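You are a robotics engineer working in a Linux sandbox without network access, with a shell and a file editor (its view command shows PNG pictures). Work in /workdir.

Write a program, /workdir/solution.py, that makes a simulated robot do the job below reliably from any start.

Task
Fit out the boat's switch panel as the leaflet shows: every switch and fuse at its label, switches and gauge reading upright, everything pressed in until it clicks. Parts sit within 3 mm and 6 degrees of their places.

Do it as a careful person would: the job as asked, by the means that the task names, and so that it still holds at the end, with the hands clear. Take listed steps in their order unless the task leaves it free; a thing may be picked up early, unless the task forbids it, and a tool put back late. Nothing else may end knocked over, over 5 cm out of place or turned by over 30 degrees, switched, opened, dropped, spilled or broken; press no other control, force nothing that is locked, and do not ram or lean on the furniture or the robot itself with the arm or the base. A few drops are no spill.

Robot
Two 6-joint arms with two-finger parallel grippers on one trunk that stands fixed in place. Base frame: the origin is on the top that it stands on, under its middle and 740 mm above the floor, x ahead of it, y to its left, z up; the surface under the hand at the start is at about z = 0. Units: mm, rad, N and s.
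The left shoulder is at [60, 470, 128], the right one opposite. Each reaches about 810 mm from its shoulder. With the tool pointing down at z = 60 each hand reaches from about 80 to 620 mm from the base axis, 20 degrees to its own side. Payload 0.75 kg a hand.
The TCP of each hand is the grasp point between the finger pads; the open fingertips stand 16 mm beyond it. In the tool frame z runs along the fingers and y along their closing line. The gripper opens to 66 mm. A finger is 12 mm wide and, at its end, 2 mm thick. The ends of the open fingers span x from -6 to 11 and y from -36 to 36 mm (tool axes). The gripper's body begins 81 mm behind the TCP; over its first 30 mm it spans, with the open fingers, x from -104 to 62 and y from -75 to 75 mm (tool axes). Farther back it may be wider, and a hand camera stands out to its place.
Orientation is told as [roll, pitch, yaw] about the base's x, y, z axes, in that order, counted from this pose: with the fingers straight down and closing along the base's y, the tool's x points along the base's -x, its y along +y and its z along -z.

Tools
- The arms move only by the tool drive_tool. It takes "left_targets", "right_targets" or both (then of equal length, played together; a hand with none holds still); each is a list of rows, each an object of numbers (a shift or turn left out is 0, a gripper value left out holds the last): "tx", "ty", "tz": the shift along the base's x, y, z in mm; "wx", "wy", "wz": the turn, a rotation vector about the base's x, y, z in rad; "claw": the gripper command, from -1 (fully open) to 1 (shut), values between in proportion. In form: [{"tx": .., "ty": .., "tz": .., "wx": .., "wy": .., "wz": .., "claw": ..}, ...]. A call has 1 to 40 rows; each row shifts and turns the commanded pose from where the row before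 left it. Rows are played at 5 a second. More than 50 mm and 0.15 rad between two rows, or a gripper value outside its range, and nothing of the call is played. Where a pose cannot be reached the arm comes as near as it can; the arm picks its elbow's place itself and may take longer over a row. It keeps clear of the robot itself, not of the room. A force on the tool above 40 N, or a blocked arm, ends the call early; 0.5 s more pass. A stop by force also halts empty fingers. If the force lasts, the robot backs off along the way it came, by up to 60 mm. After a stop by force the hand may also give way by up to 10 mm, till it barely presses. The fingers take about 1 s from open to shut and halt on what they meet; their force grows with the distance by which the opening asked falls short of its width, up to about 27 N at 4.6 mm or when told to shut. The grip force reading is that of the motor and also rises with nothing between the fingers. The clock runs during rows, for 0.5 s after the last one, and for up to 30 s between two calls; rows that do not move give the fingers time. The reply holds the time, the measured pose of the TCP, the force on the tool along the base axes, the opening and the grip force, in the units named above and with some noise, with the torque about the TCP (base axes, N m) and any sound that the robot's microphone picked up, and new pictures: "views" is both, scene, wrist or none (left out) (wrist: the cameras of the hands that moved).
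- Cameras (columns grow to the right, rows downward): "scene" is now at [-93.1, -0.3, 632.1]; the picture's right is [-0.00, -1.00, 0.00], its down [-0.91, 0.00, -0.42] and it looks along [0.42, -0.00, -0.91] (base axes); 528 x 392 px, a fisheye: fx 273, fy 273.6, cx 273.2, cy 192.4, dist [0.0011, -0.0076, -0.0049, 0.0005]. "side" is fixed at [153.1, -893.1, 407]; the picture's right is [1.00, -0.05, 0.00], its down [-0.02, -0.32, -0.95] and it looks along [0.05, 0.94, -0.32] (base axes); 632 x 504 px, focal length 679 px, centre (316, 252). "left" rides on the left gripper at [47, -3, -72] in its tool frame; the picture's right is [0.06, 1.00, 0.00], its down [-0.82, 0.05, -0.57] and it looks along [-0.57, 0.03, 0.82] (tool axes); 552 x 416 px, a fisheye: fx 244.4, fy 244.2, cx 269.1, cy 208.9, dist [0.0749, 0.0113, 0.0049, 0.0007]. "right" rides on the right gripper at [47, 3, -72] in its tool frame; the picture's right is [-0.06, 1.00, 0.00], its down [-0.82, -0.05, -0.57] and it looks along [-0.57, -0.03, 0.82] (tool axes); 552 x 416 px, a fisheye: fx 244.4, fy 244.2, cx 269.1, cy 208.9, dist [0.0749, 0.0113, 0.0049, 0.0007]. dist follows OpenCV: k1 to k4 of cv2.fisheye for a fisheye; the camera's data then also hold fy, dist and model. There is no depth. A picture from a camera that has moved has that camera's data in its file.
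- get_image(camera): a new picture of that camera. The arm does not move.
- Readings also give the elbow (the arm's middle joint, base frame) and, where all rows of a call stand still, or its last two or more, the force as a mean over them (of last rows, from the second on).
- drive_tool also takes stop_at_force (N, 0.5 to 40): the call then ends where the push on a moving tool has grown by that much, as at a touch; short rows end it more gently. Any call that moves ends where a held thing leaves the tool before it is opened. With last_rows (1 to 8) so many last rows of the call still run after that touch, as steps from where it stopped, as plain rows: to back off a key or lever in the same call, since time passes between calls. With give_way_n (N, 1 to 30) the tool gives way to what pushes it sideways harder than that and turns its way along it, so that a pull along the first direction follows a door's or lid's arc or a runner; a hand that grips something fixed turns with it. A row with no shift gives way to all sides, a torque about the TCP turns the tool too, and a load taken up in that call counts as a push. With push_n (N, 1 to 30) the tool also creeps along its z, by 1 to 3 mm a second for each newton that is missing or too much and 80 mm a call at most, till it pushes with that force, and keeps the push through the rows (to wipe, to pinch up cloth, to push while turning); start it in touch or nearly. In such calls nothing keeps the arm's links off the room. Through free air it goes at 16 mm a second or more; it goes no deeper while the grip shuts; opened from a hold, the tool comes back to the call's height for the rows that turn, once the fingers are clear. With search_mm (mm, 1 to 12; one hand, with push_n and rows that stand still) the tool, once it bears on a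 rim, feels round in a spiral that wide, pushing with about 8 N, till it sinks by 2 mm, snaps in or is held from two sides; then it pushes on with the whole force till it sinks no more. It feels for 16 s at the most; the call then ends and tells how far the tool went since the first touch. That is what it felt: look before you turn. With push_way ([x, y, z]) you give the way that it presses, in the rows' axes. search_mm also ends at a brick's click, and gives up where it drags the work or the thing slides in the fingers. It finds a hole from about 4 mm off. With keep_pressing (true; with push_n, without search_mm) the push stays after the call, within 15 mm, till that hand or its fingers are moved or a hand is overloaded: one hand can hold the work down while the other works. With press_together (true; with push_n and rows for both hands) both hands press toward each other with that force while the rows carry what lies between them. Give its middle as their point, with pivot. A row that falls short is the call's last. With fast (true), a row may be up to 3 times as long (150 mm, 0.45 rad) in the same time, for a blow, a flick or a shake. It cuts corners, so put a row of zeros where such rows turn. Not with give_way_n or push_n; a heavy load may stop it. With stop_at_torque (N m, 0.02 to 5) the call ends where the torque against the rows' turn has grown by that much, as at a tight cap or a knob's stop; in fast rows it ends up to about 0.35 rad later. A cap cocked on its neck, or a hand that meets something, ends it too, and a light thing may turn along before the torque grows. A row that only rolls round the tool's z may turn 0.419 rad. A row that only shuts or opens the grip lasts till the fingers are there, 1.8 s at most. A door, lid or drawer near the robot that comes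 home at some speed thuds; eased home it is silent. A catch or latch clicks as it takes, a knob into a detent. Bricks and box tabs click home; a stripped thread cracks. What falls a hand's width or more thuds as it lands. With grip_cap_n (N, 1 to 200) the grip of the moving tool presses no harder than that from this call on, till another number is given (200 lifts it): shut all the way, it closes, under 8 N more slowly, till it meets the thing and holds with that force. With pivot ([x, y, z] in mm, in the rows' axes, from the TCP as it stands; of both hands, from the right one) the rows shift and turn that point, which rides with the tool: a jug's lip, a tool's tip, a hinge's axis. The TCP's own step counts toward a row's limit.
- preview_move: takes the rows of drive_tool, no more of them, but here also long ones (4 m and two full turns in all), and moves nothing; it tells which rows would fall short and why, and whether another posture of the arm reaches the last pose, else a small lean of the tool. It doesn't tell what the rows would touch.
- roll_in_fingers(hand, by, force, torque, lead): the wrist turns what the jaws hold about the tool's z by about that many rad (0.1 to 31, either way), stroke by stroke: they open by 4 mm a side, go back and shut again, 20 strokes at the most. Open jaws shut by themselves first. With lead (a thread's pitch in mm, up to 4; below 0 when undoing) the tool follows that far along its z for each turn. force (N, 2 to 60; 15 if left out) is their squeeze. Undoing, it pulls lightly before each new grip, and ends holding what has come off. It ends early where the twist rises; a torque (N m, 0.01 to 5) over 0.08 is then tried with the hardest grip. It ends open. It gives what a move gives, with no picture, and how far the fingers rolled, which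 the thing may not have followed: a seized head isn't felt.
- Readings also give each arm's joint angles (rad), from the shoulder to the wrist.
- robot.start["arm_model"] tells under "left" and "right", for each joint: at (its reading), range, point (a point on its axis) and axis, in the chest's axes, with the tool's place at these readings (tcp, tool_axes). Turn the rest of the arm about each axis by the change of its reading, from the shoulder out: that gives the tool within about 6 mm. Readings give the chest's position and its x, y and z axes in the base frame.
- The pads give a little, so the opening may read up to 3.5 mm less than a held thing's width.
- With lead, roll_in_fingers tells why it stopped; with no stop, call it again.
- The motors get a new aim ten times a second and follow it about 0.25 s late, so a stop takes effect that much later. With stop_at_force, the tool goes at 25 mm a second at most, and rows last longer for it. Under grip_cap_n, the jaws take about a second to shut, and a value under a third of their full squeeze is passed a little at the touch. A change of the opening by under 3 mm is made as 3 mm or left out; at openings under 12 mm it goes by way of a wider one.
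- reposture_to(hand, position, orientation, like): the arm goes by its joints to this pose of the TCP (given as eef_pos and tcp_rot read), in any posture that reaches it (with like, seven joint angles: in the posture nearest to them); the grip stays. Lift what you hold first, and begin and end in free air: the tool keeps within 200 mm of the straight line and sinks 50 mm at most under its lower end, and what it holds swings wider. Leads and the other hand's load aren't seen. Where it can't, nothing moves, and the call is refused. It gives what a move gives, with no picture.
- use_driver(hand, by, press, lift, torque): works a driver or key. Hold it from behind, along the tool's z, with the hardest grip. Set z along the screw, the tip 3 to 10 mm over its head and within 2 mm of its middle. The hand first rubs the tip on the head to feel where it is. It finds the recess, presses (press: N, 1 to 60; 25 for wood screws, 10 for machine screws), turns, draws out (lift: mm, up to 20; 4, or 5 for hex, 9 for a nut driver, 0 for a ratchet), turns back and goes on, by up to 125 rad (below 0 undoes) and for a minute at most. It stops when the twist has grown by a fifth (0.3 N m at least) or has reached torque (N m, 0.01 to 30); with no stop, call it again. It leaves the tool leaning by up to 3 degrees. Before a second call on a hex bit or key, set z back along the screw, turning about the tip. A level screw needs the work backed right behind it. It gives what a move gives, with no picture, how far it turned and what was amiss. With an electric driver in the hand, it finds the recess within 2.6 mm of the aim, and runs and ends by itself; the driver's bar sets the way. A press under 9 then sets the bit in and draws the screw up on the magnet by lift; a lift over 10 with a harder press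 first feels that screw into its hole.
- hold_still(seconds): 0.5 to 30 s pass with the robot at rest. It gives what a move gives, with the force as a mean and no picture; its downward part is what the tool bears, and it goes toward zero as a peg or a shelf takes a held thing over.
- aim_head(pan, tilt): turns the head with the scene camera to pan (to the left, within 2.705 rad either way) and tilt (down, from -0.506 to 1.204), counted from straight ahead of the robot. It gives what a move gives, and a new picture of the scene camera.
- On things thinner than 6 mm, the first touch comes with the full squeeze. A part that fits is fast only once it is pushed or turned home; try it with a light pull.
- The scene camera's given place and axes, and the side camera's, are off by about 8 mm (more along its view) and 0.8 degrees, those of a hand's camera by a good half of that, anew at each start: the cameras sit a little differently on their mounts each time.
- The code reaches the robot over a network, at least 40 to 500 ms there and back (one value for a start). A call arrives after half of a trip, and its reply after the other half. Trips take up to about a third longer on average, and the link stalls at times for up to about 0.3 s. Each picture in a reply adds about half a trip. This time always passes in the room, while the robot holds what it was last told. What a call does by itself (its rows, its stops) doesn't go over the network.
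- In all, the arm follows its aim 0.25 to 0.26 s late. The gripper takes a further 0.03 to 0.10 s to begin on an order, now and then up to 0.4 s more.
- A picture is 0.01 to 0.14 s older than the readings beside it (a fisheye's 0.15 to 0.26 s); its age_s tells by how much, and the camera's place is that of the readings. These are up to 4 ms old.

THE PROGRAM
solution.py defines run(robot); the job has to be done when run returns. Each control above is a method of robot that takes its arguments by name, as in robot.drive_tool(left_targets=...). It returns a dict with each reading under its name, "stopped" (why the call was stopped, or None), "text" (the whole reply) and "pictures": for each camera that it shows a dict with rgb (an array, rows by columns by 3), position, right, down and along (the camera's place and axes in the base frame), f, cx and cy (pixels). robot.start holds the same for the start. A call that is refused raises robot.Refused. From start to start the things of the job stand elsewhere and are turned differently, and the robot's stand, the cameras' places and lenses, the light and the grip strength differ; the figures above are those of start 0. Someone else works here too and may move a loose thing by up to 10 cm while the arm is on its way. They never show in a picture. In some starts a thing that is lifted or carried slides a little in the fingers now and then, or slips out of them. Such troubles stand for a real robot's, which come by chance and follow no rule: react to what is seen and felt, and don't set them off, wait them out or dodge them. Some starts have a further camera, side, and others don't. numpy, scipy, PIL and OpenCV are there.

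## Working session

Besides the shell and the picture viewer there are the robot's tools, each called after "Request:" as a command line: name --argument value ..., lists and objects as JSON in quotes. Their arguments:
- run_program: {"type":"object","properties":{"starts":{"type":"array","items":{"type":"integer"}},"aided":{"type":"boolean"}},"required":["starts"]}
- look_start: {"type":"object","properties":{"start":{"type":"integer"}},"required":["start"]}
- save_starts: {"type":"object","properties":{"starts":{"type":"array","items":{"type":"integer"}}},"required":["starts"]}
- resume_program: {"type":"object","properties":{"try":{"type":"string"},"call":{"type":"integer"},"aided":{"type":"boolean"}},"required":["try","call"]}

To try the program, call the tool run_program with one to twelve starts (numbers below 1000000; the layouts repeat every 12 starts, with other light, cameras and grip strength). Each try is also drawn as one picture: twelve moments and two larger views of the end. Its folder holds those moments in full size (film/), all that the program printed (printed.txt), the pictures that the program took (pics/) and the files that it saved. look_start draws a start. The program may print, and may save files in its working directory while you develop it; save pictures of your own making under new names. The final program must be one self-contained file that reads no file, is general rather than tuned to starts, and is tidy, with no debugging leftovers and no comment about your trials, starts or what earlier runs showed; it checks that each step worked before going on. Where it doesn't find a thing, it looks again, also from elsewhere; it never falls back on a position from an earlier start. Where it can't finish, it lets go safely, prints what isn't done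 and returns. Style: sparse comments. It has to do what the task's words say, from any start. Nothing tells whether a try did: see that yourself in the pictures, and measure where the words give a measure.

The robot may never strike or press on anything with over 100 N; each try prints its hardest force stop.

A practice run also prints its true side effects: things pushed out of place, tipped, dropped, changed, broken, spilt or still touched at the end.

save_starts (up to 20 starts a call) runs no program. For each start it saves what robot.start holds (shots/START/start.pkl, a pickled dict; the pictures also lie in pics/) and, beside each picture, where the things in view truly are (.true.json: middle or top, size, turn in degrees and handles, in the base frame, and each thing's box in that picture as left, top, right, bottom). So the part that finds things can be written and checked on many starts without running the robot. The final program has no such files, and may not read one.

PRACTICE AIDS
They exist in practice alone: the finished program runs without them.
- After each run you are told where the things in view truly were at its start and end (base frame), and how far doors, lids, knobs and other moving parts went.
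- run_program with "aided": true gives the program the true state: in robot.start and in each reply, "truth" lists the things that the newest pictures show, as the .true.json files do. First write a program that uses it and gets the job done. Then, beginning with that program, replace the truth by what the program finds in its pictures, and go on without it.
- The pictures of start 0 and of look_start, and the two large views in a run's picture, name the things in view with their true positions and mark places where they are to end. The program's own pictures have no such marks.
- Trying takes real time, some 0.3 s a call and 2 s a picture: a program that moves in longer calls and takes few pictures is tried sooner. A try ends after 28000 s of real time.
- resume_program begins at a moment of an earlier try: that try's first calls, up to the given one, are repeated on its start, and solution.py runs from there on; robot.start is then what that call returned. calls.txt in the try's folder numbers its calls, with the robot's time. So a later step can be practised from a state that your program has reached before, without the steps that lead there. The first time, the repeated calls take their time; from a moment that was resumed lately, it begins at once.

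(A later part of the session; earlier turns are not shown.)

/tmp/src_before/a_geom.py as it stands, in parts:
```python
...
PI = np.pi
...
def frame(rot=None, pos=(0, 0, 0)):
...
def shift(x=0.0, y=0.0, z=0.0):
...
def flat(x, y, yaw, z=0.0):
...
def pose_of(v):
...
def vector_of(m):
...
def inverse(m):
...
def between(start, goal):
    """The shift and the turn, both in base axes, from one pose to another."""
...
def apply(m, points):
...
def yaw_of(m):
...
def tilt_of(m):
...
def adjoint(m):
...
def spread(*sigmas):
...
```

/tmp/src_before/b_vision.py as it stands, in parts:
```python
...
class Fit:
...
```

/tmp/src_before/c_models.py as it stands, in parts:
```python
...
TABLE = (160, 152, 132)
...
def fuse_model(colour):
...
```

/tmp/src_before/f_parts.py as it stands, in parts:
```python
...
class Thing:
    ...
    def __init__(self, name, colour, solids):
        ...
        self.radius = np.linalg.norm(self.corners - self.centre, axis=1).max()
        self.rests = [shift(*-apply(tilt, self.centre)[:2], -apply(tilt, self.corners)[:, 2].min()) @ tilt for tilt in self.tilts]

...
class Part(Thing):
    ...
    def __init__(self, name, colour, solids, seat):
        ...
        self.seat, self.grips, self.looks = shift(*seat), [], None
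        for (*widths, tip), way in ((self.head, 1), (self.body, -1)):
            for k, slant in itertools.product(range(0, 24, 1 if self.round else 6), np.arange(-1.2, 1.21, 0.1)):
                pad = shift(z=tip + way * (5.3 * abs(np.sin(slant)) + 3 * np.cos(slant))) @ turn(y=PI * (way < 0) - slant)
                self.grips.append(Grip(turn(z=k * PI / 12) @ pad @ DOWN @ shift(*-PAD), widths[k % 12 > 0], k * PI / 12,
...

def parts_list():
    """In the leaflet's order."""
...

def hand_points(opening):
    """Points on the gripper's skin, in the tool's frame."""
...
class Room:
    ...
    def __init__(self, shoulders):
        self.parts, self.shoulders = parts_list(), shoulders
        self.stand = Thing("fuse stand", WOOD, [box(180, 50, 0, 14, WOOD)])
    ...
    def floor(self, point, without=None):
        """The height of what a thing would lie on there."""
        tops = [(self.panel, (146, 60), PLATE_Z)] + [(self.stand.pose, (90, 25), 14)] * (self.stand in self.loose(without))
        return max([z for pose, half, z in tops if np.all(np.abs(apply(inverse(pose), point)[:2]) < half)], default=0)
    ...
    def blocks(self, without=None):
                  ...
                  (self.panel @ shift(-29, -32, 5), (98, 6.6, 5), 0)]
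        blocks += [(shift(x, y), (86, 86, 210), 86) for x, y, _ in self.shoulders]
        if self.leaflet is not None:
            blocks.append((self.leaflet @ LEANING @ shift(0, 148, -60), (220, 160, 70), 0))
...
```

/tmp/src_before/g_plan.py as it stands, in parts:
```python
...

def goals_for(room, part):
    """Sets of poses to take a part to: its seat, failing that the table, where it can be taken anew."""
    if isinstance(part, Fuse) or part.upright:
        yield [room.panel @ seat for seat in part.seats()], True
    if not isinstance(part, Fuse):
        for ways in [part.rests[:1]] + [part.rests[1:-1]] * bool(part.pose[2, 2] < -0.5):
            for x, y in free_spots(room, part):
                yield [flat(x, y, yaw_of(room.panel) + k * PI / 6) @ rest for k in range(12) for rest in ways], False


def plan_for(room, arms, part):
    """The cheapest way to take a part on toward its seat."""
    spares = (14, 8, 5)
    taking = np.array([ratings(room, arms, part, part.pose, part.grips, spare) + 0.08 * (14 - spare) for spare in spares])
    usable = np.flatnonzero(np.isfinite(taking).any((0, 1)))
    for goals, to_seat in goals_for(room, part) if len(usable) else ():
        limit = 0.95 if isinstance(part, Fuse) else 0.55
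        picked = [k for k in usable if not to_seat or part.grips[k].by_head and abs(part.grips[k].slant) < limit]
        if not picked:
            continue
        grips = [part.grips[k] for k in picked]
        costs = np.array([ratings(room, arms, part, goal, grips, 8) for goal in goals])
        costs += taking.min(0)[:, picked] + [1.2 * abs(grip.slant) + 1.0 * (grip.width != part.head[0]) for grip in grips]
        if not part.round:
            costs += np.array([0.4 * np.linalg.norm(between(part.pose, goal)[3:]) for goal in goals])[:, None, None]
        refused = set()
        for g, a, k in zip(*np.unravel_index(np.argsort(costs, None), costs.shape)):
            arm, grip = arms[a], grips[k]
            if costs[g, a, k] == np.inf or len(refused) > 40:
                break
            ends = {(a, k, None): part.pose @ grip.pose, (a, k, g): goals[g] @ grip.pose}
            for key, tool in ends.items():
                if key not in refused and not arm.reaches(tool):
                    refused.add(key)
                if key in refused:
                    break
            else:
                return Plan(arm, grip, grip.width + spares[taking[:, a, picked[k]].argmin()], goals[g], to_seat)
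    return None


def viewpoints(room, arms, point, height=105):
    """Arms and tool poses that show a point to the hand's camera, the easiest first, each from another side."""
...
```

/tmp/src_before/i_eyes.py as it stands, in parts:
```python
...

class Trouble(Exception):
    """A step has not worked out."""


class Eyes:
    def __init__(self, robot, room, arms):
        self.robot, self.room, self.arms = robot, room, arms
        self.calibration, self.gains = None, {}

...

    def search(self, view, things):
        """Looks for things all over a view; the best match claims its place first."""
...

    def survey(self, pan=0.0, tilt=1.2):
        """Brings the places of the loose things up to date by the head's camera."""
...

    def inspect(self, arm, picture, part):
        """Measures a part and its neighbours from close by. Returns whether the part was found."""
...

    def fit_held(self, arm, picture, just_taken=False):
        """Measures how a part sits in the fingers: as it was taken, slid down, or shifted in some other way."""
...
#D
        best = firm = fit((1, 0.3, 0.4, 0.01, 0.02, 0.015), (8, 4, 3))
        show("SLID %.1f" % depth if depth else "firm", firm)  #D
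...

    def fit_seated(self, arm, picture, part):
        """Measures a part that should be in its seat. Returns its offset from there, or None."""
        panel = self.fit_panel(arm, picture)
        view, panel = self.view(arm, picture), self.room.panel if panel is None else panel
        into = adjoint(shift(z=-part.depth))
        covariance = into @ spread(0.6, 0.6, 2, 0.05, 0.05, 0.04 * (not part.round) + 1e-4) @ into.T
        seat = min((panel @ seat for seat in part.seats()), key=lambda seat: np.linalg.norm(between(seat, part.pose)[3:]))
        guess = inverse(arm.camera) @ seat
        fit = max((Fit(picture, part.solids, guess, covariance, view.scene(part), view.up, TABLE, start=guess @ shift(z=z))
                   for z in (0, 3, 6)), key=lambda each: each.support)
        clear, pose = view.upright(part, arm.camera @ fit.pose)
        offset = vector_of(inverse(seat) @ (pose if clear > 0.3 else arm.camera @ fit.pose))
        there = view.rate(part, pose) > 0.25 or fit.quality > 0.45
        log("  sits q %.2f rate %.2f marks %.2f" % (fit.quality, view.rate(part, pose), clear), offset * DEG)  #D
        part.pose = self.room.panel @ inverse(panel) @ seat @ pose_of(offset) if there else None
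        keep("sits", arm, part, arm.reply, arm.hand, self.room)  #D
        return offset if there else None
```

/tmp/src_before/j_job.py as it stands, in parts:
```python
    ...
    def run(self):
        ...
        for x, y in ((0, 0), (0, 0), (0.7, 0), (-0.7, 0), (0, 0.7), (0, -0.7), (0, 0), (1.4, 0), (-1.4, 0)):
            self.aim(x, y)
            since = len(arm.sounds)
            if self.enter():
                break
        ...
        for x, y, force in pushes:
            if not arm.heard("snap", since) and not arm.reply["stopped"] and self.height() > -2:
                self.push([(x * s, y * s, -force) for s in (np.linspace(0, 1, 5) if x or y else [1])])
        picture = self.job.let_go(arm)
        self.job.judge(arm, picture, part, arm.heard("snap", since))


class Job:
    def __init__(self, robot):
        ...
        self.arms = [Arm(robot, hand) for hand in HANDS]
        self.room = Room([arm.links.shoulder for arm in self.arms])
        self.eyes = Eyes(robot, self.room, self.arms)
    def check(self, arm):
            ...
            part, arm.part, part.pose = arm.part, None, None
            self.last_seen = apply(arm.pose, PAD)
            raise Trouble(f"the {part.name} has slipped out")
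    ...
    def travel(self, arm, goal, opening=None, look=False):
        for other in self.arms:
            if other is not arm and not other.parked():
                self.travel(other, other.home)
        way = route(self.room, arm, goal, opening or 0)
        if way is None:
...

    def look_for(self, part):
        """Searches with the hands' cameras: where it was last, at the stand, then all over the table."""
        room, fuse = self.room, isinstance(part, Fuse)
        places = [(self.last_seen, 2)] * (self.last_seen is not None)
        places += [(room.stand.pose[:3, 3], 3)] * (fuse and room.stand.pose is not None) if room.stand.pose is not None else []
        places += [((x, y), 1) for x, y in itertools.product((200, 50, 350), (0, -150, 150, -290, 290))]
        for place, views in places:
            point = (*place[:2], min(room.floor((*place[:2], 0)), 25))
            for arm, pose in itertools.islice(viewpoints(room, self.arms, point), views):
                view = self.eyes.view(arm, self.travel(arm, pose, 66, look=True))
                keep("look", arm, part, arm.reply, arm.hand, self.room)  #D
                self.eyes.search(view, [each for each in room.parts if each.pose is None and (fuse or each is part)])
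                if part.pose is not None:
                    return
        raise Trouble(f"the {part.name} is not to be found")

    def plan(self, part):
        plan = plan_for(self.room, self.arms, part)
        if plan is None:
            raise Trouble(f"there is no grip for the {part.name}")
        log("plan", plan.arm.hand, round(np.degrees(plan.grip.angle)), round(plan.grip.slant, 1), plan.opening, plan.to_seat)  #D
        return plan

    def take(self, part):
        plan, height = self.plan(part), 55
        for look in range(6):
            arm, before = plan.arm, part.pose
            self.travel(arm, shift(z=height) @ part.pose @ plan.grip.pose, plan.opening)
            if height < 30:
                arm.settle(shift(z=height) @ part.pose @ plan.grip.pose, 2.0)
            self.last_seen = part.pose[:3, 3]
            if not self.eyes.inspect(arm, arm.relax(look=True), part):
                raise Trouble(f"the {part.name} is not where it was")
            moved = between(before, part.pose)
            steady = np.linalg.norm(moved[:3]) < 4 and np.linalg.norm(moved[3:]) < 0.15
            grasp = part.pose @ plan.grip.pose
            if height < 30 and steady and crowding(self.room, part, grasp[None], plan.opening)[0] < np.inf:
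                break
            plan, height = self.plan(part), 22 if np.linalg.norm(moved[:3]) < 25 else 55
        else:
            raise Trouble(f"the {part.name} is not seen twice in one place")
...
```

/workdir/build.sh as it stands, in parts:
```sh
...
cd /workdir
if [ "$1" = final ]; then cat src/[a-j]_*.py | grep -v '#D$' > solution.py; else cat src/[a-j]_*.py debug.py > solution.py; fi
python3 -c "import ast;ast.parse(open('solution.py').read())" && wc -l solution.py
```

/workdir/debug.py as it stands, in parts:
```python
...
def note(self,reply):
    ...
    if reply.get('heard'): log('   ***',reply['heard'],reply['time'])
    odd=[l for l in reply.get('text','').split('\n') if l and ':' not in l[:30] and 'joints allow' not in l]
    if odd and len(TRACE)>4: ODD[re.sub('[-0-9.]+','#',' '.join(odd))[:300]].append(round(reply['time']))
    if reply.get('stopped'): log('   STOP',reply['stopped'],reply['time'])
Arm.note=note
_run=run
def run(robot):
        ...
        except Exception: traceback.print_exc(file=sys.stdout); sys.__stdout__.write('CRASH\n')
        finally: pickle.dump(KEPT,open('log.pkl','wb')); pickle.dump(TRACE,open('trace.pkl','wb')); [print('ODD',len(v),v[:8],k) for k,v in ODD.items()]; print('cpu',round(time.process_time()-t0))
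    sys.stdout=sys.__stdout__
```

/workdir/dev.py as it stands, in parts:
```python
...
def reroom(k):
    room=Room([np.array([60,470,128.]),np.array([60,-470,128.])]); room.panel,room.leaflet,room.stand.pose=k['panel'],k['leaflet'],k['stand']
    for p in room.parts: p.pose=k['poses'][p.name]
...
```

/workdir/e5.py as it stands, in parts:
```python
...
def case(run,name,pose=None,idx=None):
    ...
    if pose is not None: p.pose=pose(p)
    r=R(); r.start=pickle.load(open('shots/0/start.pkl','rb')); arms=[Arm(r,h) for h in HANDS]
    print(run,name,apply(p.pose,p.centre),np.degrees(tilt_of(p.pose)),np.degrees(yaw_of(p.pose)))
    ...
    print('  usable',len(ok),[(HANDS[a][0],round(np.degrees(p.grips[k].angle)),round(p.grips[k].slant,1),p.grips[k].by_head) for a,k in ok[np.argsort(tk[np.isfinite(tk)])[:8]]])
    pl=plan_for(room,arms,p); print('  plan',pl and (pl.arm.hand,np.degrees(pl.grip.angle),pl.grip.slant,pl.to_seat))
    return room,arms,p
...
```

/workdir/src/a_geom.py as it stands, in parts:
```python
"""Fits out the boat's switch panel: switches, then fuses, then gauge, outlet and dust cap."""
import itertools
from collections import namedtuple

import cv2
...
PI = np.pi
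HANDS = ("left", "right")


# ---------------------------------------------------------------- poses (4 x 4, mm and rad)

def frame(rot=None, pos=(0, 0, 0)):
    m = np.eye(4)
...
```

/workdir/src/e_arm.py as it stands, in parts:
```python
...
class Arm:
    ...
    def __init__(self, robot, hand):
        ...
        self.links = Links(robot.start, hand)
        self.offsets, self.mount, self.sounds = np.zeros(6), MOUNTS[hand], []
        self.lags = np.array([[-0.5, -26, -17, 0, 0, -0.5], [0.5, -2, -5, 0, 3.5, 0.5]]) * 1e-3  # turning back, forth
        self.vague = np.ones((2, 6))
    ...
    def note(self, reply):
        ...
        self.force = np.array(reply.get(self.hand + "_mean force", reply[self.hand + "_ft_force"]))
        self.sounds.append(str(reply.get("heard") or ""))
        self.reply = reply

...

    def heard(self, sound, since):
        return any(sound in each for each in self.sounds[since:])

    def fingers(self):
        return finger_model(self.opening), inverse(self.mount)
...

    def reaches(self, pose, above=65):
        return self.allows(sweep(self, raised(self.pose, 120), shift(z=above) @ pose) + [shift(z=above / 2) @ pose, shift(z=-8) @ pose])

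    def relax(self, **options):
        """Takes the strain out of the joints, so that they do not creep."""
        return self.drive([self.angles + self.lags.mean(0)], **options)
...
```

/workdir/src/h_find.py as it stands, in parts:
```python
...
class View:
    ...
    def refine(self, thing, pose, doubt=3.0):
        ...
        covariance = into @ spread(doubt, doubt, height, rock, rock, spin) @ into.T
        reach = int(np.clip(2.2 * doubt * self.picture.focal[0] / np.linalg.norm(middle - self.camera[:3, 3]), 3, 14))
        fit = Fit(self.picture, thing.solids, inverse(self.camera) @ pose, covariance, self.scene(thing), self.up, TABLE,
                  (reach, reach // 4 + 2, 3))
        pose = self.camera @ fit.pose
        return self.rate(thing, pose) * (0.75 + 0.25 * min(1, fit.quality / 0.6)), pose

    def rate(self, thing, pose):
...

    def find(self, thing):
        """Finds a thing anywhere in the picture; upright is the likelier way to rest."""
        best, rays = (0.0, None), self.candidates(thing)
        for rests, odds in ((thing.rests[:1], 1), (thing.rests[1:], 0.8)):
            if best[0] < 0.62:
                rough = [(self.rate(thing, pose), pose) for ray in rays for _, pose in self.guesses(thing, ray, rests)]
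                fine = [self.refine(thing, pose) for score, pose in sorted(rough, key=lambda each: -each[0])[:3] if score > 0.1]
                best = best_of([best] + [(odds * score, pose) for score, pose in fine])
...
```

View /workdir/v/a.png

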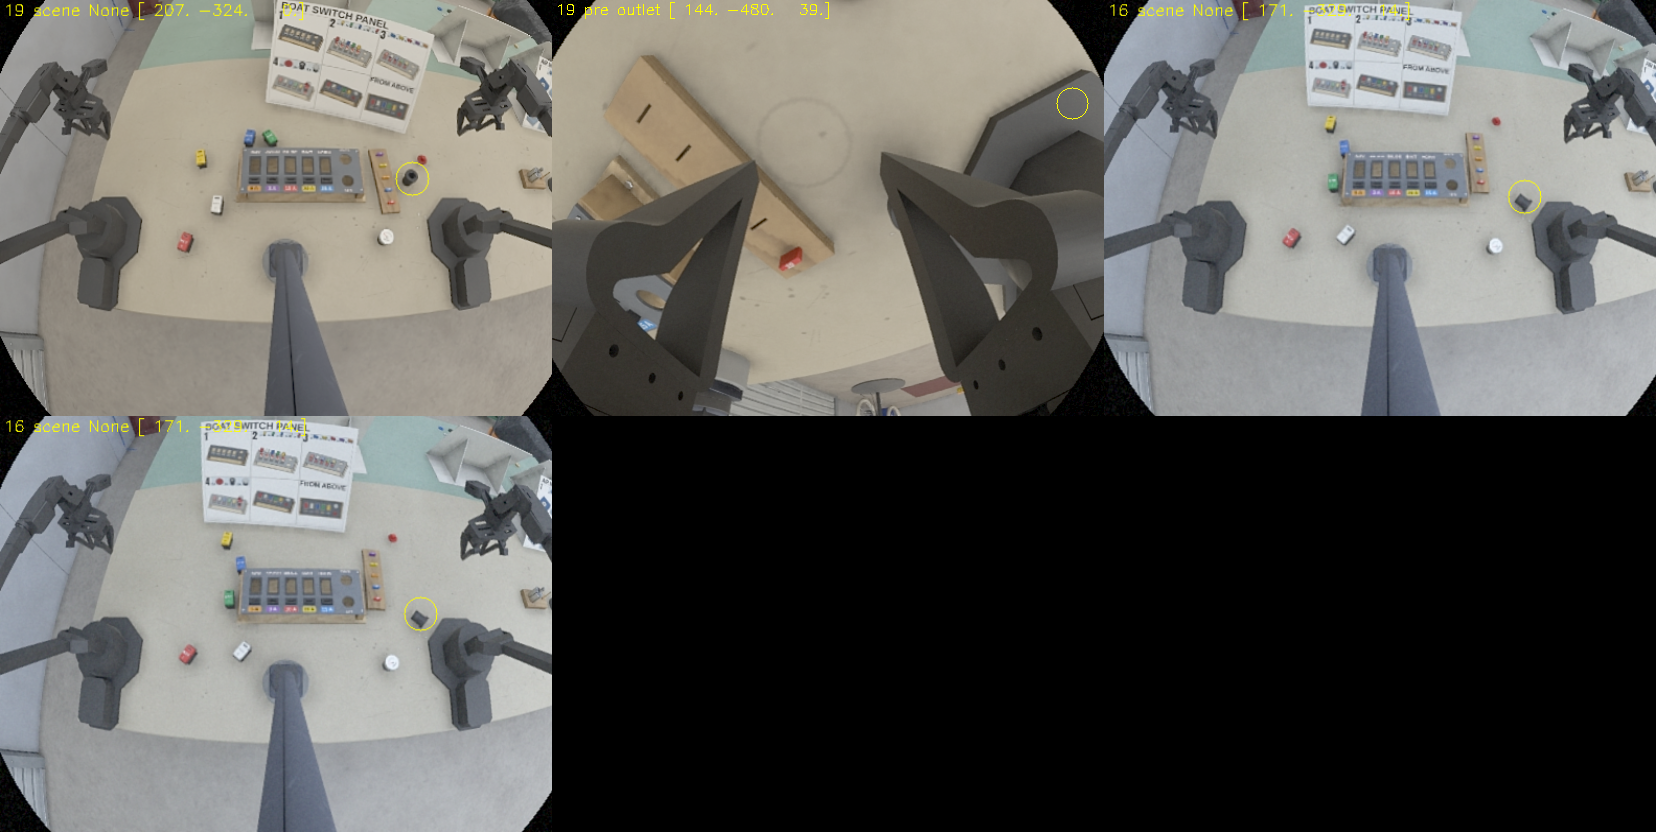

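```bash
cd /workdir && export OMP_NUM_THREADS=1 && python3 - <<'E'
from ed import sub
# ---- room
sub('f','''        """The height of what a thing would lie on there."""
''','''        """The height of what a thing would lie on there; infinite where the robot stands."""
        if np.hypot(*point[:2]) < 50 or np.linalg.norm(self.shoulders[:, :2] - point[:2], axis=1).min() < 115:
            return np.inf
''')
sub('f','self.parts, self.shoulders = parts_list(), shoulders','self.steps, self.shoulders = leaflet_steps(), np.array(shoulders)\n        self.parts = [part for step in self.steps for part in step]')
sub('f','''        blocks += [(shift(x, y), (86, 86, 210), 86) for x, y, _ in self.shoulders]
''','''        blocks += [(shift(x, y), (r, r, z), r) for x, y, _ in self.shoulders for r, z in ((86, 210), (110, 22))]
''')
s=open('src/f_parts.py').read()
a=s.index('def parts_list'); b=s.index('def hand_points')
s=s[:a]+'''def leaflet_steps():
    """The parts with their seats on the panel, step by step."""
    return [[Switch(f"{name} switch", rgb, switch_model(rgb), (x, 10, -20))
             for (name, rgb), x in zip(SWITCHES.items(), COLUMNS)],
            [Fuse(f"{name} fuse", rgb, fuse_model(rgb), (x, -32, 1)) for (name, rgb), x in zip(FUSES.items(), COLUMNS)],
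            [Gauge("gauge", DIAL, gauge_model(), (107, 29, -24))],
            [Outlet("outlet", (55, 55, 56), outlet_model(), (107, -29, -30))],
            [Cap("dust cap", RUBBER, cap_model(RUBBER), (107, -29, 0.8))]]


'''+s[b:]
open('src/f_parts.py','w').write(s)
sub('f','''        for (*widths, tip), way in ((self.head, 1), (self.body, -1)):
            for k, slant in itertools.product(range(0, 24, 1 if self.round else 6), np.arange(-1.2, 1.21, 0.1)):
''','''        for (*widths, tip), way, most in ((self.head, 1, 12), (self.body, -1, 18)):
            for k, slant in itertools.product(range(0, 24, 1 if self.round else 6), np.arange(-most, most + 1) / 10):
''')
sub('f','''        self.rests = [shift(''','''        self.refuted = []  # places where a close look did not find it
        self.rests = [shift(''')
# ---- arm
sub('e','''    def reaches(self, pose, above=65):
        return self.allows(sweep(self, raised(self.pose, 120), shift(z=above) @ pose) + [shift(z=above / 2) @ pose, shift(z=-8) @ pose])
''','''    def reaches(self, pose, above=65):
        """Whether it can come down on a pose. While the other arm is in the way, the robot cannot tell."""
        way = sweep(self, raised(self.pose, 120), shift(z=above) @ pose) + [shift(z=z) @ pose for z in (above / 2, -8)]
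        return not self.other.parked() or self.allows(way)
''')
sub('e','''    def heard(self, sound, since):
        return any(sound in each for each in self.sounds[since:])

''','')
sub('e','''        self.sounds.append(str(reply.get("heard") or ""))
''','''        for sound in re.findall("snap|pop", str(reply.get("heard"))):
            self.clicked = sound == "snap"
''')
sub('e','''        self.offsets, self.mount, self.sounds = np.zeros(6), MOUNTS[hand], []
''','''        self.offsets, self.mount, self.other, self.clicked = np.zeros(6), MOUNTS[hand], None, False
''')
sub('a','import itertools\n','import itertools\nimport re\n')
# ---- plan
s=open('src/g_plan.py').read()
a=s.index('def goals_for'); b=s.index('def viewpoints')
s=s[:a]+'''def goals_for(room, part):
    """Sets of poses to take a part to: its seat, failing that the table, where it can be taken anew."""
    if isinstance(part, Fuse) or part.upright:
        yield [room.panel @ seat for seat in part.seats()], True
    if not isinstance(part, Fuse):
        for rests, (x, y) in itertools.product([part.rests[:1], part.rests[1:-1]][:2 - part.upright], free_spots(room, part)):
            yield [flat(x, y, yaw_of(room.panel) + k * PI / 6) @ rest for k in range(12) for rest in rests], False


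def onward(room, arms, part, goal):
    """What a goal costs by the turn to it and, if the part is to lie there, by standing it up afterwards."""
    if goal[2, 2] > 0.9:
        return 0.4 * np.linalg.norm(between(part.pose, goal)[3:]) * (not part.round)
    grips = [grip for grip in part.grips if grip.by_head and 0.55 < abs(grip.slant) < 0.85]
    return 2 * ratings(room, arms, part, goal, grips, 14).min()


def plan_for(room, arms, part):
    """The cheapest way to take a part on toward its seat."""
    spares = (14, 8, 5)
    taking = np.array([ratings(room, arms, part, part.pose, part.grips, spare) + 0.08 * (14 - spare) for spare in spares])
    usable = np.flatnonzero(np.isfinite(taking).any((0, 1)))
    for goals, to_seat in goals_for(room, part):
        limit = 0.95 if isinstance(part, Fuse) else 0.55
        picked = [k for k in usable if not to_seat or part.grips[k].by_head and abs(part.grips[k].slant) < limit]
        if not picked:
            continue
        grips = [part.grips[k] for k in picked]
        costs = np.array([ratings(room, arms, part, goal, grips, 8) + onward(room, arms, part, goal) for goal in goals])
        costs += taking.min(0)[:, picked] + [1.2 * abs(grip.slant) + (grip.width != part.head[0]) for grip in grips]
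        refused = set()
        for g, a, k in zip(*np.unravel_index(np.argsort(costs, None), costs.shape)):
            arm, grip = arms[a], grips[k]
            if costs[g, a, k] == np.inf or len(refused) > 40:
                break
            for key, tool in (((a, k), part.pose @ grip.pose), ((a, k, g), goals[g] @ grip.pose)):
                if key in refused or not arm.reaches(tool):
                    refused.add(key)
                    break
            else:
                return Plan(arm, grip, grip.width + spares[taking[:, a, picked[k]].argmin()], goals[g], to_seat)
    return None


def touch_for(room, arms, part):
    """An arm, the point of its fingertips and its pose, to press on the top of a part."""
    grips = [grip for grip in part.grips if grip.by_head and abs(grip.slant) < 0.55 and grip.width == part.head[0]]
    costs = ratings(room, arms, part, part.pose, grips, 0) + [3 * abs(grip.slant) for grip in grips]
    for a, k in zip(*np.unravel_index(np.argsort(costs, None)[:30], costs.shape)):
        tip = np.array([3.8 + np.clip(53 * grips[k].slant, -5.3, 5.3), 0, 16])
        touch = part.pose @ shift(z=part.size[2]) @ frame(grips[k].pose[:3, :3]) @ shift(*-tip)
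        if costs[a, k] < np.inf and arms[a].reaches(touch, 40):
            return arms[a], tip, touch
    raise Trouble(f"the {part.name} cannot be pressed")


'''+s[b:]
open('src/g_plan.py','w').write(s)
sub('i','''class Trouble(Exception):
    """A step has not worked out."""


''','')
sub('a','''HANDS = ("left", "right")
''','''HANDS = ("left", "right")


class Trouble(Exception):
    """A step has not worked out."""
''')
# ---- find
sub('h','''        reach = int(np.clip(2.2 * doubt * self.picture.focal[0] / np.linalg.norm(middle - self.camera[:3, 3]), 3, 14))
''','''        distance = np.linalg.norm(middle - self.camera[:3, 3])
        reach = int(np.clip(2.2 * doubt * self.picture.focal[0] / distance, 3, 14))
''')
sub('h','''        pose = self.camera @ fit.pose
        return self.rate(thing, pose) * (0.75 + 0.25 * min(1, fit.quality / 0.6)), pose
''','''        pose, by_edges = self.camera @ fit.pose, 0.6 if distance < 300 else 0.25
        return self.rate(thing, pose) * (1 - by_edges * max(0, 1 - fit.quality / 0.5)), pose
''')
sub('h','''    def find(self, thing):
        """Finds a thing anywhere in the picture; upright is the likelier way to rest."""
        best, rays = (0.0, None), self.candidates(thing)
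        for rests, odds in ((thing.rests[:1], 1), (thing.rests[1:], 0.8)):
            if best[0] < 0.62:
                rough = [(self.rate(thing, pose), pose) for ray in rays for _, pose in self.guesses(thing, ray, rests)]
''','''    def find(self, thing, toppled=True):
        """Finds a thing anywhere in the picture; upright is the likelier way to rest."""
        best, rays = (0.0, None), self.candidates(thing)
        for rests, odds in ((thing.rests[:1], 1), (thing.rests[1:] * toppled, 0.8)):
            if best[0] < 0.62:
                rough = [(self.rate(thing, pose), pose) for ray in rays for _, pose in self.guesses(thing, ray, rests)
                         if self.riders or all(np.linalg.norm(apply(pose, thing.centre) - at) > 15 for at in thing.refuted)]
''')
# ---- eyes
s=open('src/i_eyes.py').read()
a=s.index('    def search(self'); b=s.index('    def survey(')
s=s[:a]+'''    def search(self, view, things, toppled=True):
        """Looks for things all over a view; the best match claims its place first."""
        for attempt in range(2):
            found = sorted(((*view.find(thing, toppled), thing) for thing in things), key=lambda each: -each[0])
            if found:  #D
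                log("search", *["%s %.2f" % (t.name, q) for q, _, t in found])  #D
            things = []
            for score, pose, thing in found:
                if score > FOUND and view.rate(thing, pose) > FOUND:
                    self.place(thing, view.upright(thing, pose)[1] if view.riders else pose)
                elif score > FOUND:
                    things.append(thing)

'''+s[b:]
a=s.index('    def inspect(self'); b=s.index('    def fit_held')
s=s[:a]+'''    def refresh(self, view, part, thorough=False):
        """Measures a part anew from close by. Returns whether it was found."""
        score, pose = view.track(part, part.pose)
        slotted = isinstance(part, Fuse) and self.room.slotted(part.pose)
        if not slotted and (score < 0.55 or thorough and not part.upright):
            score, pose = best_of([(score, pose), view.find(part)])
        if thorough or score < 0.55:  #D
            log("pre" if thorough else "neighbour " + part.name, score, pose is not None and vector_of(inverse(part.pose) @ pose) * DEG)  #D
        found = pose is not None and score > FOUND - 0.12 * (np.linalg.norm(between(part.pose, pose)[:3]) < 6)
        if found:
            clear, turned = view.upright(part, pose)
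            self.place(part, turned if clear > 0.3 else pose)
            if thorough and part.marked:  #D
                log("marks", clear, np.degrees(yaw_of(inverse(pose) @ turned)))  #D
        return found

    def refresh_around(self, view, point, without=None):
        for part in self.room.parts:
            if part is not without and part.pose is not None and not part.seated:
                if np.linalg.norm(apply(part.pose, part.centre) - point) < 95 and view.shows(part, part.pose):
                    self.refresh(view, part)

    def inspect(self, arm, picture, part):
        """Measures a part and its neighbours from close by; forgets its place if it is not there."""
        view, middle = self.view(arm, picture), apply(part.pose, part.centre)
        found = self.refresh(view, part, thorough=True)
        keep("pre", arm, part, arm.reply, arm.hand, self.room)  #D
        if not found:
            part.pose, self.last_seen = None, middle
            part.refuted.append(middle)
            raise Trouble(f"the {part.name} is not where it was")
        part.looks = Looks(view, part, inverse(view.camera) @ part.pose)
        self.refresh_around(view, apply(part.pose, part.centre), part)
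        self.search(view, [other for other in self.room.parts if other.pose is None and not isinstance(other, Fuse)])

'''+s[b:]
a=s.index('    def fit_seated')
s=s[:a]+'''    def fit_seated(self, arm, picture, part):
        """Measures a part that should be in its seat. It is fitted when it has clicked and is seen in its place."""
        part.seated = True
        panel = self.fit_panel(arm, picture)
        view, panel = self.view(arm, picture), self.room.panel if panel is None else panel
        height, tilt, starts = (0.5, 0.01, [0]) if arm.clicked else (2, 0.05, [0, 3, 6])
        into = adjoint(shift(z=-part.depth))
        covariance = into @ spread(0.6, 0.6, height, tilt, tilt, 1e-4 if part.round else 0.04) @ into.T
        seat = min((panel @ seat for seat in part.seats()), key=lambda seat: np.linalg.norm(between(seat, part.pose)[3:]))
        guess = inverse(arm.camera) @ seat
        fit = max((Fit(picture, part.solids, guess, covariance, view.scene(part), view.up, TABLE, start=guess @ shift(z=z))
                   for z in starts), key=lambda each: each.support)
        clear, pose = view.upright(part, arm.camera @ fit.pose)
        offset = vector_of(inverse(seat) @ (pose if clear > 0.3 else arm.camera @ fit.pose))
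        there = view.rate(part, pose) > 0.25 or fit.quality > 0.45
        log("  sits q %.2f rate %.2f marks %.2f" % (fit.quality, view.rate(part, pose), clear), offset * DEG)  #D
        part.pose = self.room.panel @ inverse(panel) @ seat @ pose_of(offset) if there else None
        part.seated = arm.clicked and there and np.linalg.norm(offset[:3]) < 3 and np.linalg.norm(offset[3:]) < 0.09
        keep("sits", arm, part, arm.reply, arm.hand, self.room)  #D
        log("  seated", part.seated, arm.clicked)  #D
        if not there:
            self.last_seen = seat[:3, 3]
            raise Trouble(f"the {part.name} is not in its seat")
'''
s=s.replace("self.calibration, self.gains = None, {}","self.calibration, self.gains, self.last_seen = None, {}, None")
s=s.replace("best = firm = fit((1, 0.3, 0.4, 0.01, 0.02, 0.015), (8, 4, 3))","best = firm = fit((1, 0.3, 0.4, 0.01, 0.02, 0.015 if part.round else 0.006), (8, 4, 3))")
open('src/i_eyes.py','w').write(s)
# ---- job
sub('j','''            self.aim(x, y)
            since = len(arm.sounds)
''','''            self.aim(x, y)
            arm.clicked = False
''')
sub('j','''            if not arm.heard("snap", since) and not arm.reply["stopped"] and self.height() > -2:''','''            if not arm.clicked and not arm.reply["stopped"] and self.height() > -2:''')
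sub('j','''        picture = self.job.let_go(arm)
        self.job.judge(arm, picture, part, arm.heard("snap", since))
''','''        self.job.eyes.fit_seated(arm, self.job.let_go(arm), part)
''')
sub('j','''        self.room = Room(''','''        self.arms[0].other, self.arms[1].other = self.arms[::-1]
        self.room = Room(''')
sub('j','''            self.last_seen = apply(arm.pose, PAD)''','''            self.eyes.last_seen = apply(arm.pose, PAD)''')
sub('j','''        for other in self.arms:
            if other is not arm and not other.parked():
                self.travel(other, other.home)
''','''        if not arm.other.parked():
            self.travel(arm.other, arm.other.home)
''')
s=open('src/j_job.py').read()
a=s.index('    def look_for(')
s=s[:a]+'''    def look_for(self, part):
        """Searches with the hands' cameras: at the stand, where it was last, then all over the table."""
        room, eyes, fuse, places = self.room, self.eyes, isinstance(part, Fuse), []
        if fuse and room.stand.pose is not None:
            places.append((room.stand.pose[:2, 3], 3, False))
        if eyes.last_seen is not None:
            places.append((eyes.last_seen[:2], 2, True))
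        places += [(place, 1, True) for place in itertools.product((200, 50, 350), (0, -150, 150, -290, 290))]
        for place, views, toppled in places:
            point = np.array([*place, min(room.floor(np.array([*place, 0])), 25)])
            for arm, pose in itertools.islice(viewpoints(room, self.arms, point), views):
                view = eyes.view(arm, self.travel(arm, pose, 66, look=True))
                eyes.refresh_around(view, point)
                keep("look", arm, part, arm.reply, arm.hand, self.room)  #D
                eyes.search(view, [each for each in room.parts if each.pose is None] if fuse and not toppled else [part], toppled)
                if part.pose is not None:
                    return
        raise Trouble(f"the {part.name} is not to be found")

    def plan(self, part):
        plan = plan_for(self.room, self.arms, part)
        if plan is None:
            for arm, pose in itertools.islice(viewpoints(self.room, self.arms, apply(part.pose, part.centre)), 1):
                self.eyes.inspect(arm, self.travel(arm, pose, 66, look=True), part)
            raise Trouble(f"there is no grip for the {part.name}")
        log("plan", plan.arm.hand, round(np.degrees(plan.grip.angle)), round(plan.grip.slant, 1), plan.opening, plan.to_seat, plan.grip.by_head, plan.goal[:3, 3], round(np.degrees(tilt_of(plan.goal))))  #D
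        return plan

    def take(self, part):
        plan, height = self.plan(part), 55
        for look in range(6):
            arm, before = plan.arm, part.pose
            self.travel(arm, shift(z=height) @ part.pose @ plan.grip.pose, plan.opening)
            if height < 30:
                arm.settle(shift(z=height) @ part.pose @ plan.grip.pose, 2.0)
            self.eyes.inspect(arm, arm.relax(look=True), part)
            moved = between(before, part.pose)
            steady = np.linalg.norm(moved[:3]) < 4 and np.linalg.norm(moved[3:]) < 0.15
            grasp = part.pose @ plan.grip.pose
            if height < 30 and steady and crowding(self.room, part, grasp[None], plan.opening)[0] < np.inf:
                break
            plan, height = self.plan(part), 22 if np.linalg.norm(moved[:3]) < 25 else 55
        else:
            raise Trouble(f"the {part.name} is not seen twice in one place")
        arm.go(shift(z=1) @ grasp, 5)
        self.check(arm)
        arm.settle(grasp, 1.0)
        self.check(arm)
        picture = arm.relax(opening=0, rest=7, look=True)
        log("grip", arm.opening, vector_of(inverse(grasp) @ arm.pose) * DEG)  #D
        if abs(arm.opening + 1.2 - plan.grip.width) > 2.5:
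            arm.drive(opening=plan.opening, rest=5)
            raise Trouble(f"the fingers have missed the {part.name}")
        arm.part, arm.width = part, arm.opening
        arm.hold = arm.settled = centred(inverse(arm.pose) @ part.pose, plan.grip)
        self.eyes.fit_held(arm, picture, just_taken=True)
        arm.go(shift(z=36) @ arm.pose, 6, rest=2)
        self.check(arm)
        return plan

    def let_go(self, arm):
        part, arm.part = arm.part, None
        part.pose = arm.pose @ arm.hold
        arm.relax()
        arm.drive(opening=max(arm.opening + 8, 14), rest=5)
        return arm.go(shift(z=28) @ arm.pose, 6, rest=2, look=True)

    def set_down(self, arm, goal):
        part = arm.part
        self.eyes.fit_held(arm, self.travel(arm, shift(z=16) @ goal @ inverse(arm.hold), look=True))
        above = shift(z=4) @ goal @ inverse(arm.hold)
        arm.go(above, 4)
        arm.settle(above, 1.5)
        arm.dip(4, 0.008)
        picture = self.let_go(arm)
        part.pose, part.refuted = goal, []
        self.eyes.inspect(arm, picture, part)

    def in_seat(self, part):
        offsets = np.array([vector_of(inverse(self.room.panel @ seat) @ part.pose) for seat in part.seats()])
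        spin = 0.15 if part.round and not part.marked else 0.08
        return np.any(np.all(np.abs(offsets) < (2, 2, 7, 0.15, 0.15, spin), 1))

    def press(self, part):
        """Presses a part that stands in its seat home with the fingertips."""
        arm, tip, touch = touch_for(self.room, self.arms, part)
        self.travel(arm, shift(z=10) @ touch, part.span)
        arm.settle(shift(z=3) @ touch, 1.2)
        arm.trim(tip, apply(touch, tip), 0.5, 5)
        self.check(arm)
        arm.clicked = False
        arm.dip(arm.pose[2, 3] - touch[2, 3], 0.008)
        for force in (8, 14, 20, 25, 29):
            if not arm.clicked and not arm.reply["stopped"]:
                arm.bear(shift(z=arm.pose[2, 3] - touch[2, 3]) @ touch, tip, [(0, 0, -force)], rest=2)
                log("  press", force, between(touch, arm.pose) * DEG, round(arm.force[2]))  #D
        arm.relax()
        arm.go(shift(z=20) @ arm.pose, 6)
        self.eyes.fit_seated(arm, arm.drive(opening=max(30, part.span + 14), rest=4, look=True), part)

    def put_aside(self, arm):
        """Sets a held part down where the table is free."""
        part = arm.part
        for (x, y), yaw in itertools.product(free_spots(self.room, part), np.arange(0, 2 * PI, PI / 4)):
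            goal = flat(x, y, yaw_of(arm.pose @ arm.hold) + yaw) @ part.rests[0]
            tool = goal @ inverse(arm.hold)
            if crowding(self.room, part, tool[None], arm.opening + 8)[0] + strain(arm, tool) < np.inf and arm.reaches(tool):
                return self.set_down(arm, goal)
        raise Trouble(f"there is no room to set the {part.name} down")

    def withdraw(self, keep_fuse=False):
        """Lifts the hands clear, empties and parks them. A fuse, which cannot stand on the table, may be kept."""
        for arm in self.arms:
            if not arm.parked():
                arm.go(raised(arm.pose, 105), 10, free=False)
                self.check(arm)
            if arm.part and not (keep_fuse and isinstance(arm.part, Fuse)):
                self.put_aside(arm)
        self.park()

    def fit(self, part):
        """Takes a part from wherever it is to its seat, step by step, and starts afresh after a mishap."""
        log("==", part.name)  #D
        self.eyes.last_seen, plan, troubled, pressed = None, None, False, False
        for attempt in range(10):
            try:
                if troubled:
                    self.withdraw(keep_fuse=True)
                    self.eyes.survey()
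                troubled, held = False, plan and plan.arm.part
                if not held and part.pose is None:
                    self.look_for(part)
                if not held and not pressed and self.in_seat(part):
                    pressed = True
                    self.press(part)
                else:
                    plan, pressed = plan if held else self.take(part), False
                    if plan.to_seat:
                        Insertion(self, plan).run()
                    else:
                        self.set_down(plan.arm, plan.goal)
                if part.seated:
                    return
            except Trouble as trouble:
                print(f"Trying again: {trouble}.")
                troubled = True
        self.withdraw()

    def finish(self):
        for attempt in range(3):
            try:
                return self.withdraw()
            except Trouble as trouble:
                print(f"While withdrawing: {trouble}.")


def run(robot):
    job = Job(robot)
    try:
        job.prepare()
        for step in job.room.steps:
            for part in step + step:
                if not part.seated:
                    job.fit(part)
            if not all(part.seated for part in step):
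                raise Trouble("the next step has to wait for this one")
    except Trouble as trouble:
        print(f"Stopped: {trouble}.")
    job.finish()
    missing = [part.name for part in job.room.parts if not part.seated]
    print("Not fitted: " + ", ".join(missing) + "." if missing else "The panel is fitted out.")
'''
open('src/j_job.py','w').write(s)
sub('debug.py',"""    odd=[l for l in reply.get('text','').split('\\n') if l and ':' not in l[:30] and 'joints allow' not in l]
    if odd and len(TRACE)>4: ODD[re.sub('[-0-9.]+','#',' '.join(odd))[:300]].append(round(reply['time']))
""","""    for l in reply.get('text','').split('\\n'):
        if len(TRACE)>4 and not reply.get('truth'): ODD[re.sub('[-0-9.]+','#',l)[:300]].append(round(reply['time']))
""")
sub('debug.py',"for k,v in ODD.items()]","for k,v in ODD.items() if len(v)<50]")
E
sed -i 's/room=Room(\[np.array(\[60,470,128.\]),np.array(\[60,-470,128.\])\])/room=Room([(60,470,128.),(60,-470,128.)])/' dev.py
sed -i 's/arms=\[Arm(r,h) for h in HANDS\]/arms=[Arm(r,h) for h in HANDS]; arms[0].other,arms[1].other=arms[::-1]/; s/pl.to_seat))/pl.to_seat,pl.grip.by_head,pl.goal[:3,3],np.degrees(tilt_of(pl.goal))))/' e5.py
./build.sh; time python3 e5.py
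```

```text
1858 solution.py
027_start19 outlet [ 143.8  -479.71   19.36] 179.993429692333 -90.91459349226405
  usable 0 []
  plan None
028_start16 outlet [ 158.14 -343.09   16.55] 83.70750926639752 -131.76766097200883
  usable 38 [('r', 180, np.float64(1.7), False), ('r', 180, np.float64(1.6), False), ('r', 180, np.float64(1.5), False), ('r', 180, np.float64(1.4), False), ('r', 180, np.float64(1.3), False), ('r', 180, np.float64(1.2), False), ('r', 180, np.float64(1.1), False), ('r', 180, np.float64(1.8), False)]
  plan ('right', np.float64(180.0), np.float64(1.4), False, False, array([  79.19, -139.67,   14.1 ]), np.float64(82.79240139640396))
027_start22 white switch [ 66.07 133.21  12.02] 92.2427097413891 -44.3521822604752
  usable 34 [('l', 180, np.float64(1.5), False), ('l', 0, np.float64(-1.5), False), ('l', 180, np.float64(1.4), False), ('l', 0, np.float64(-1.4), False), ('l', 180, np.float64(1.6), False), ('l', 180, np.float64(1.3), False), ('l', 0, np.float64(-1.3), False), ('l', 180, np.float64(1.2), False)]
  plan ('left', np.float64(180.0), np.float64(-1.2), False, True, array([ 75.27, 131.17,   9.96]), np.float64(84.79775367936183))
028_start26 yellow fuse [  81.35 -117.14    2.7 ] 89.06991944118923 88.39935785252648
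  usable 0 []
  plan None
real	0m1.868s
user	0m1.550s
sys	0m0.255s
```

```bash
cd /workdir && ls && wc -l src/*.py solution.py && cat build.sh
```

```text
b1.py
base0.py
build.sh
cal1.pkl
cal1.py
cal2.py
cal3.py
cal4.py
d1.py
d2.py
debug.py
dev.py
dev_head.txt
e1.py
e2.py
e3.py
e4.py
e5.py
ed.py
ex10.py
ex11.py
ex12.py
ex13.py
ex2.py
ex3.py
ex4.py
ex5.py
ex6.py
ex7.py
ex8.py
ex9.py
exlib.py
explore.py
fs.py
g1.py
g10.py
g2.py
g3.py
g4.py
g5.py
g6.py
g7.py
g8.py
g9.py
h1.py
h2.py
h3.py
h4.py
h5.py
k1.py
k2.py
k3.py
k4.py
k5.py
kin0.py
ld.py
lg.sh
m_fing.py
m_fing2.py
m_fing3.py
m_panel.py
m_panel2.py
m_parts.py
m_parts2.py
mont.py
mount0.pkl
o1.txt
o2.txt
p1.py
panel0.pkl
panel1.pkl
pics
plot.py
quiet.py
runs
sec.sh
shots
solution.py
src
start0
stub_eyes.py
t1.py
t2.py
t3.py
t4.py
t5.py
t6.py
t7.py
t8.py
tr.py
v
vis0.py
zoom.py
    92 src/a_geom.py
   236 src/b_vision.py
   150 src/c_models.py
    53 src/d_kin.py
   229 src/e_arm.py
   163 src/f_parts.py
   149 src/g_plan.py
   237 src/h_find.py
   207 src/i_eyes.py
   314 src/j_job.py
  1858 solution.py
  3688 total
#!/bin/bash
cd /workdir
if [ "$1" = final ]; then cat src/[a-j]_*.py | grep -v '#D$' > solution.py; else cat src/[a-j]_*.py debug.py > solution.py; fi
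python3 -c "import ast;ast.parse(open('solution.py').read())" && wc -l solution.py
```

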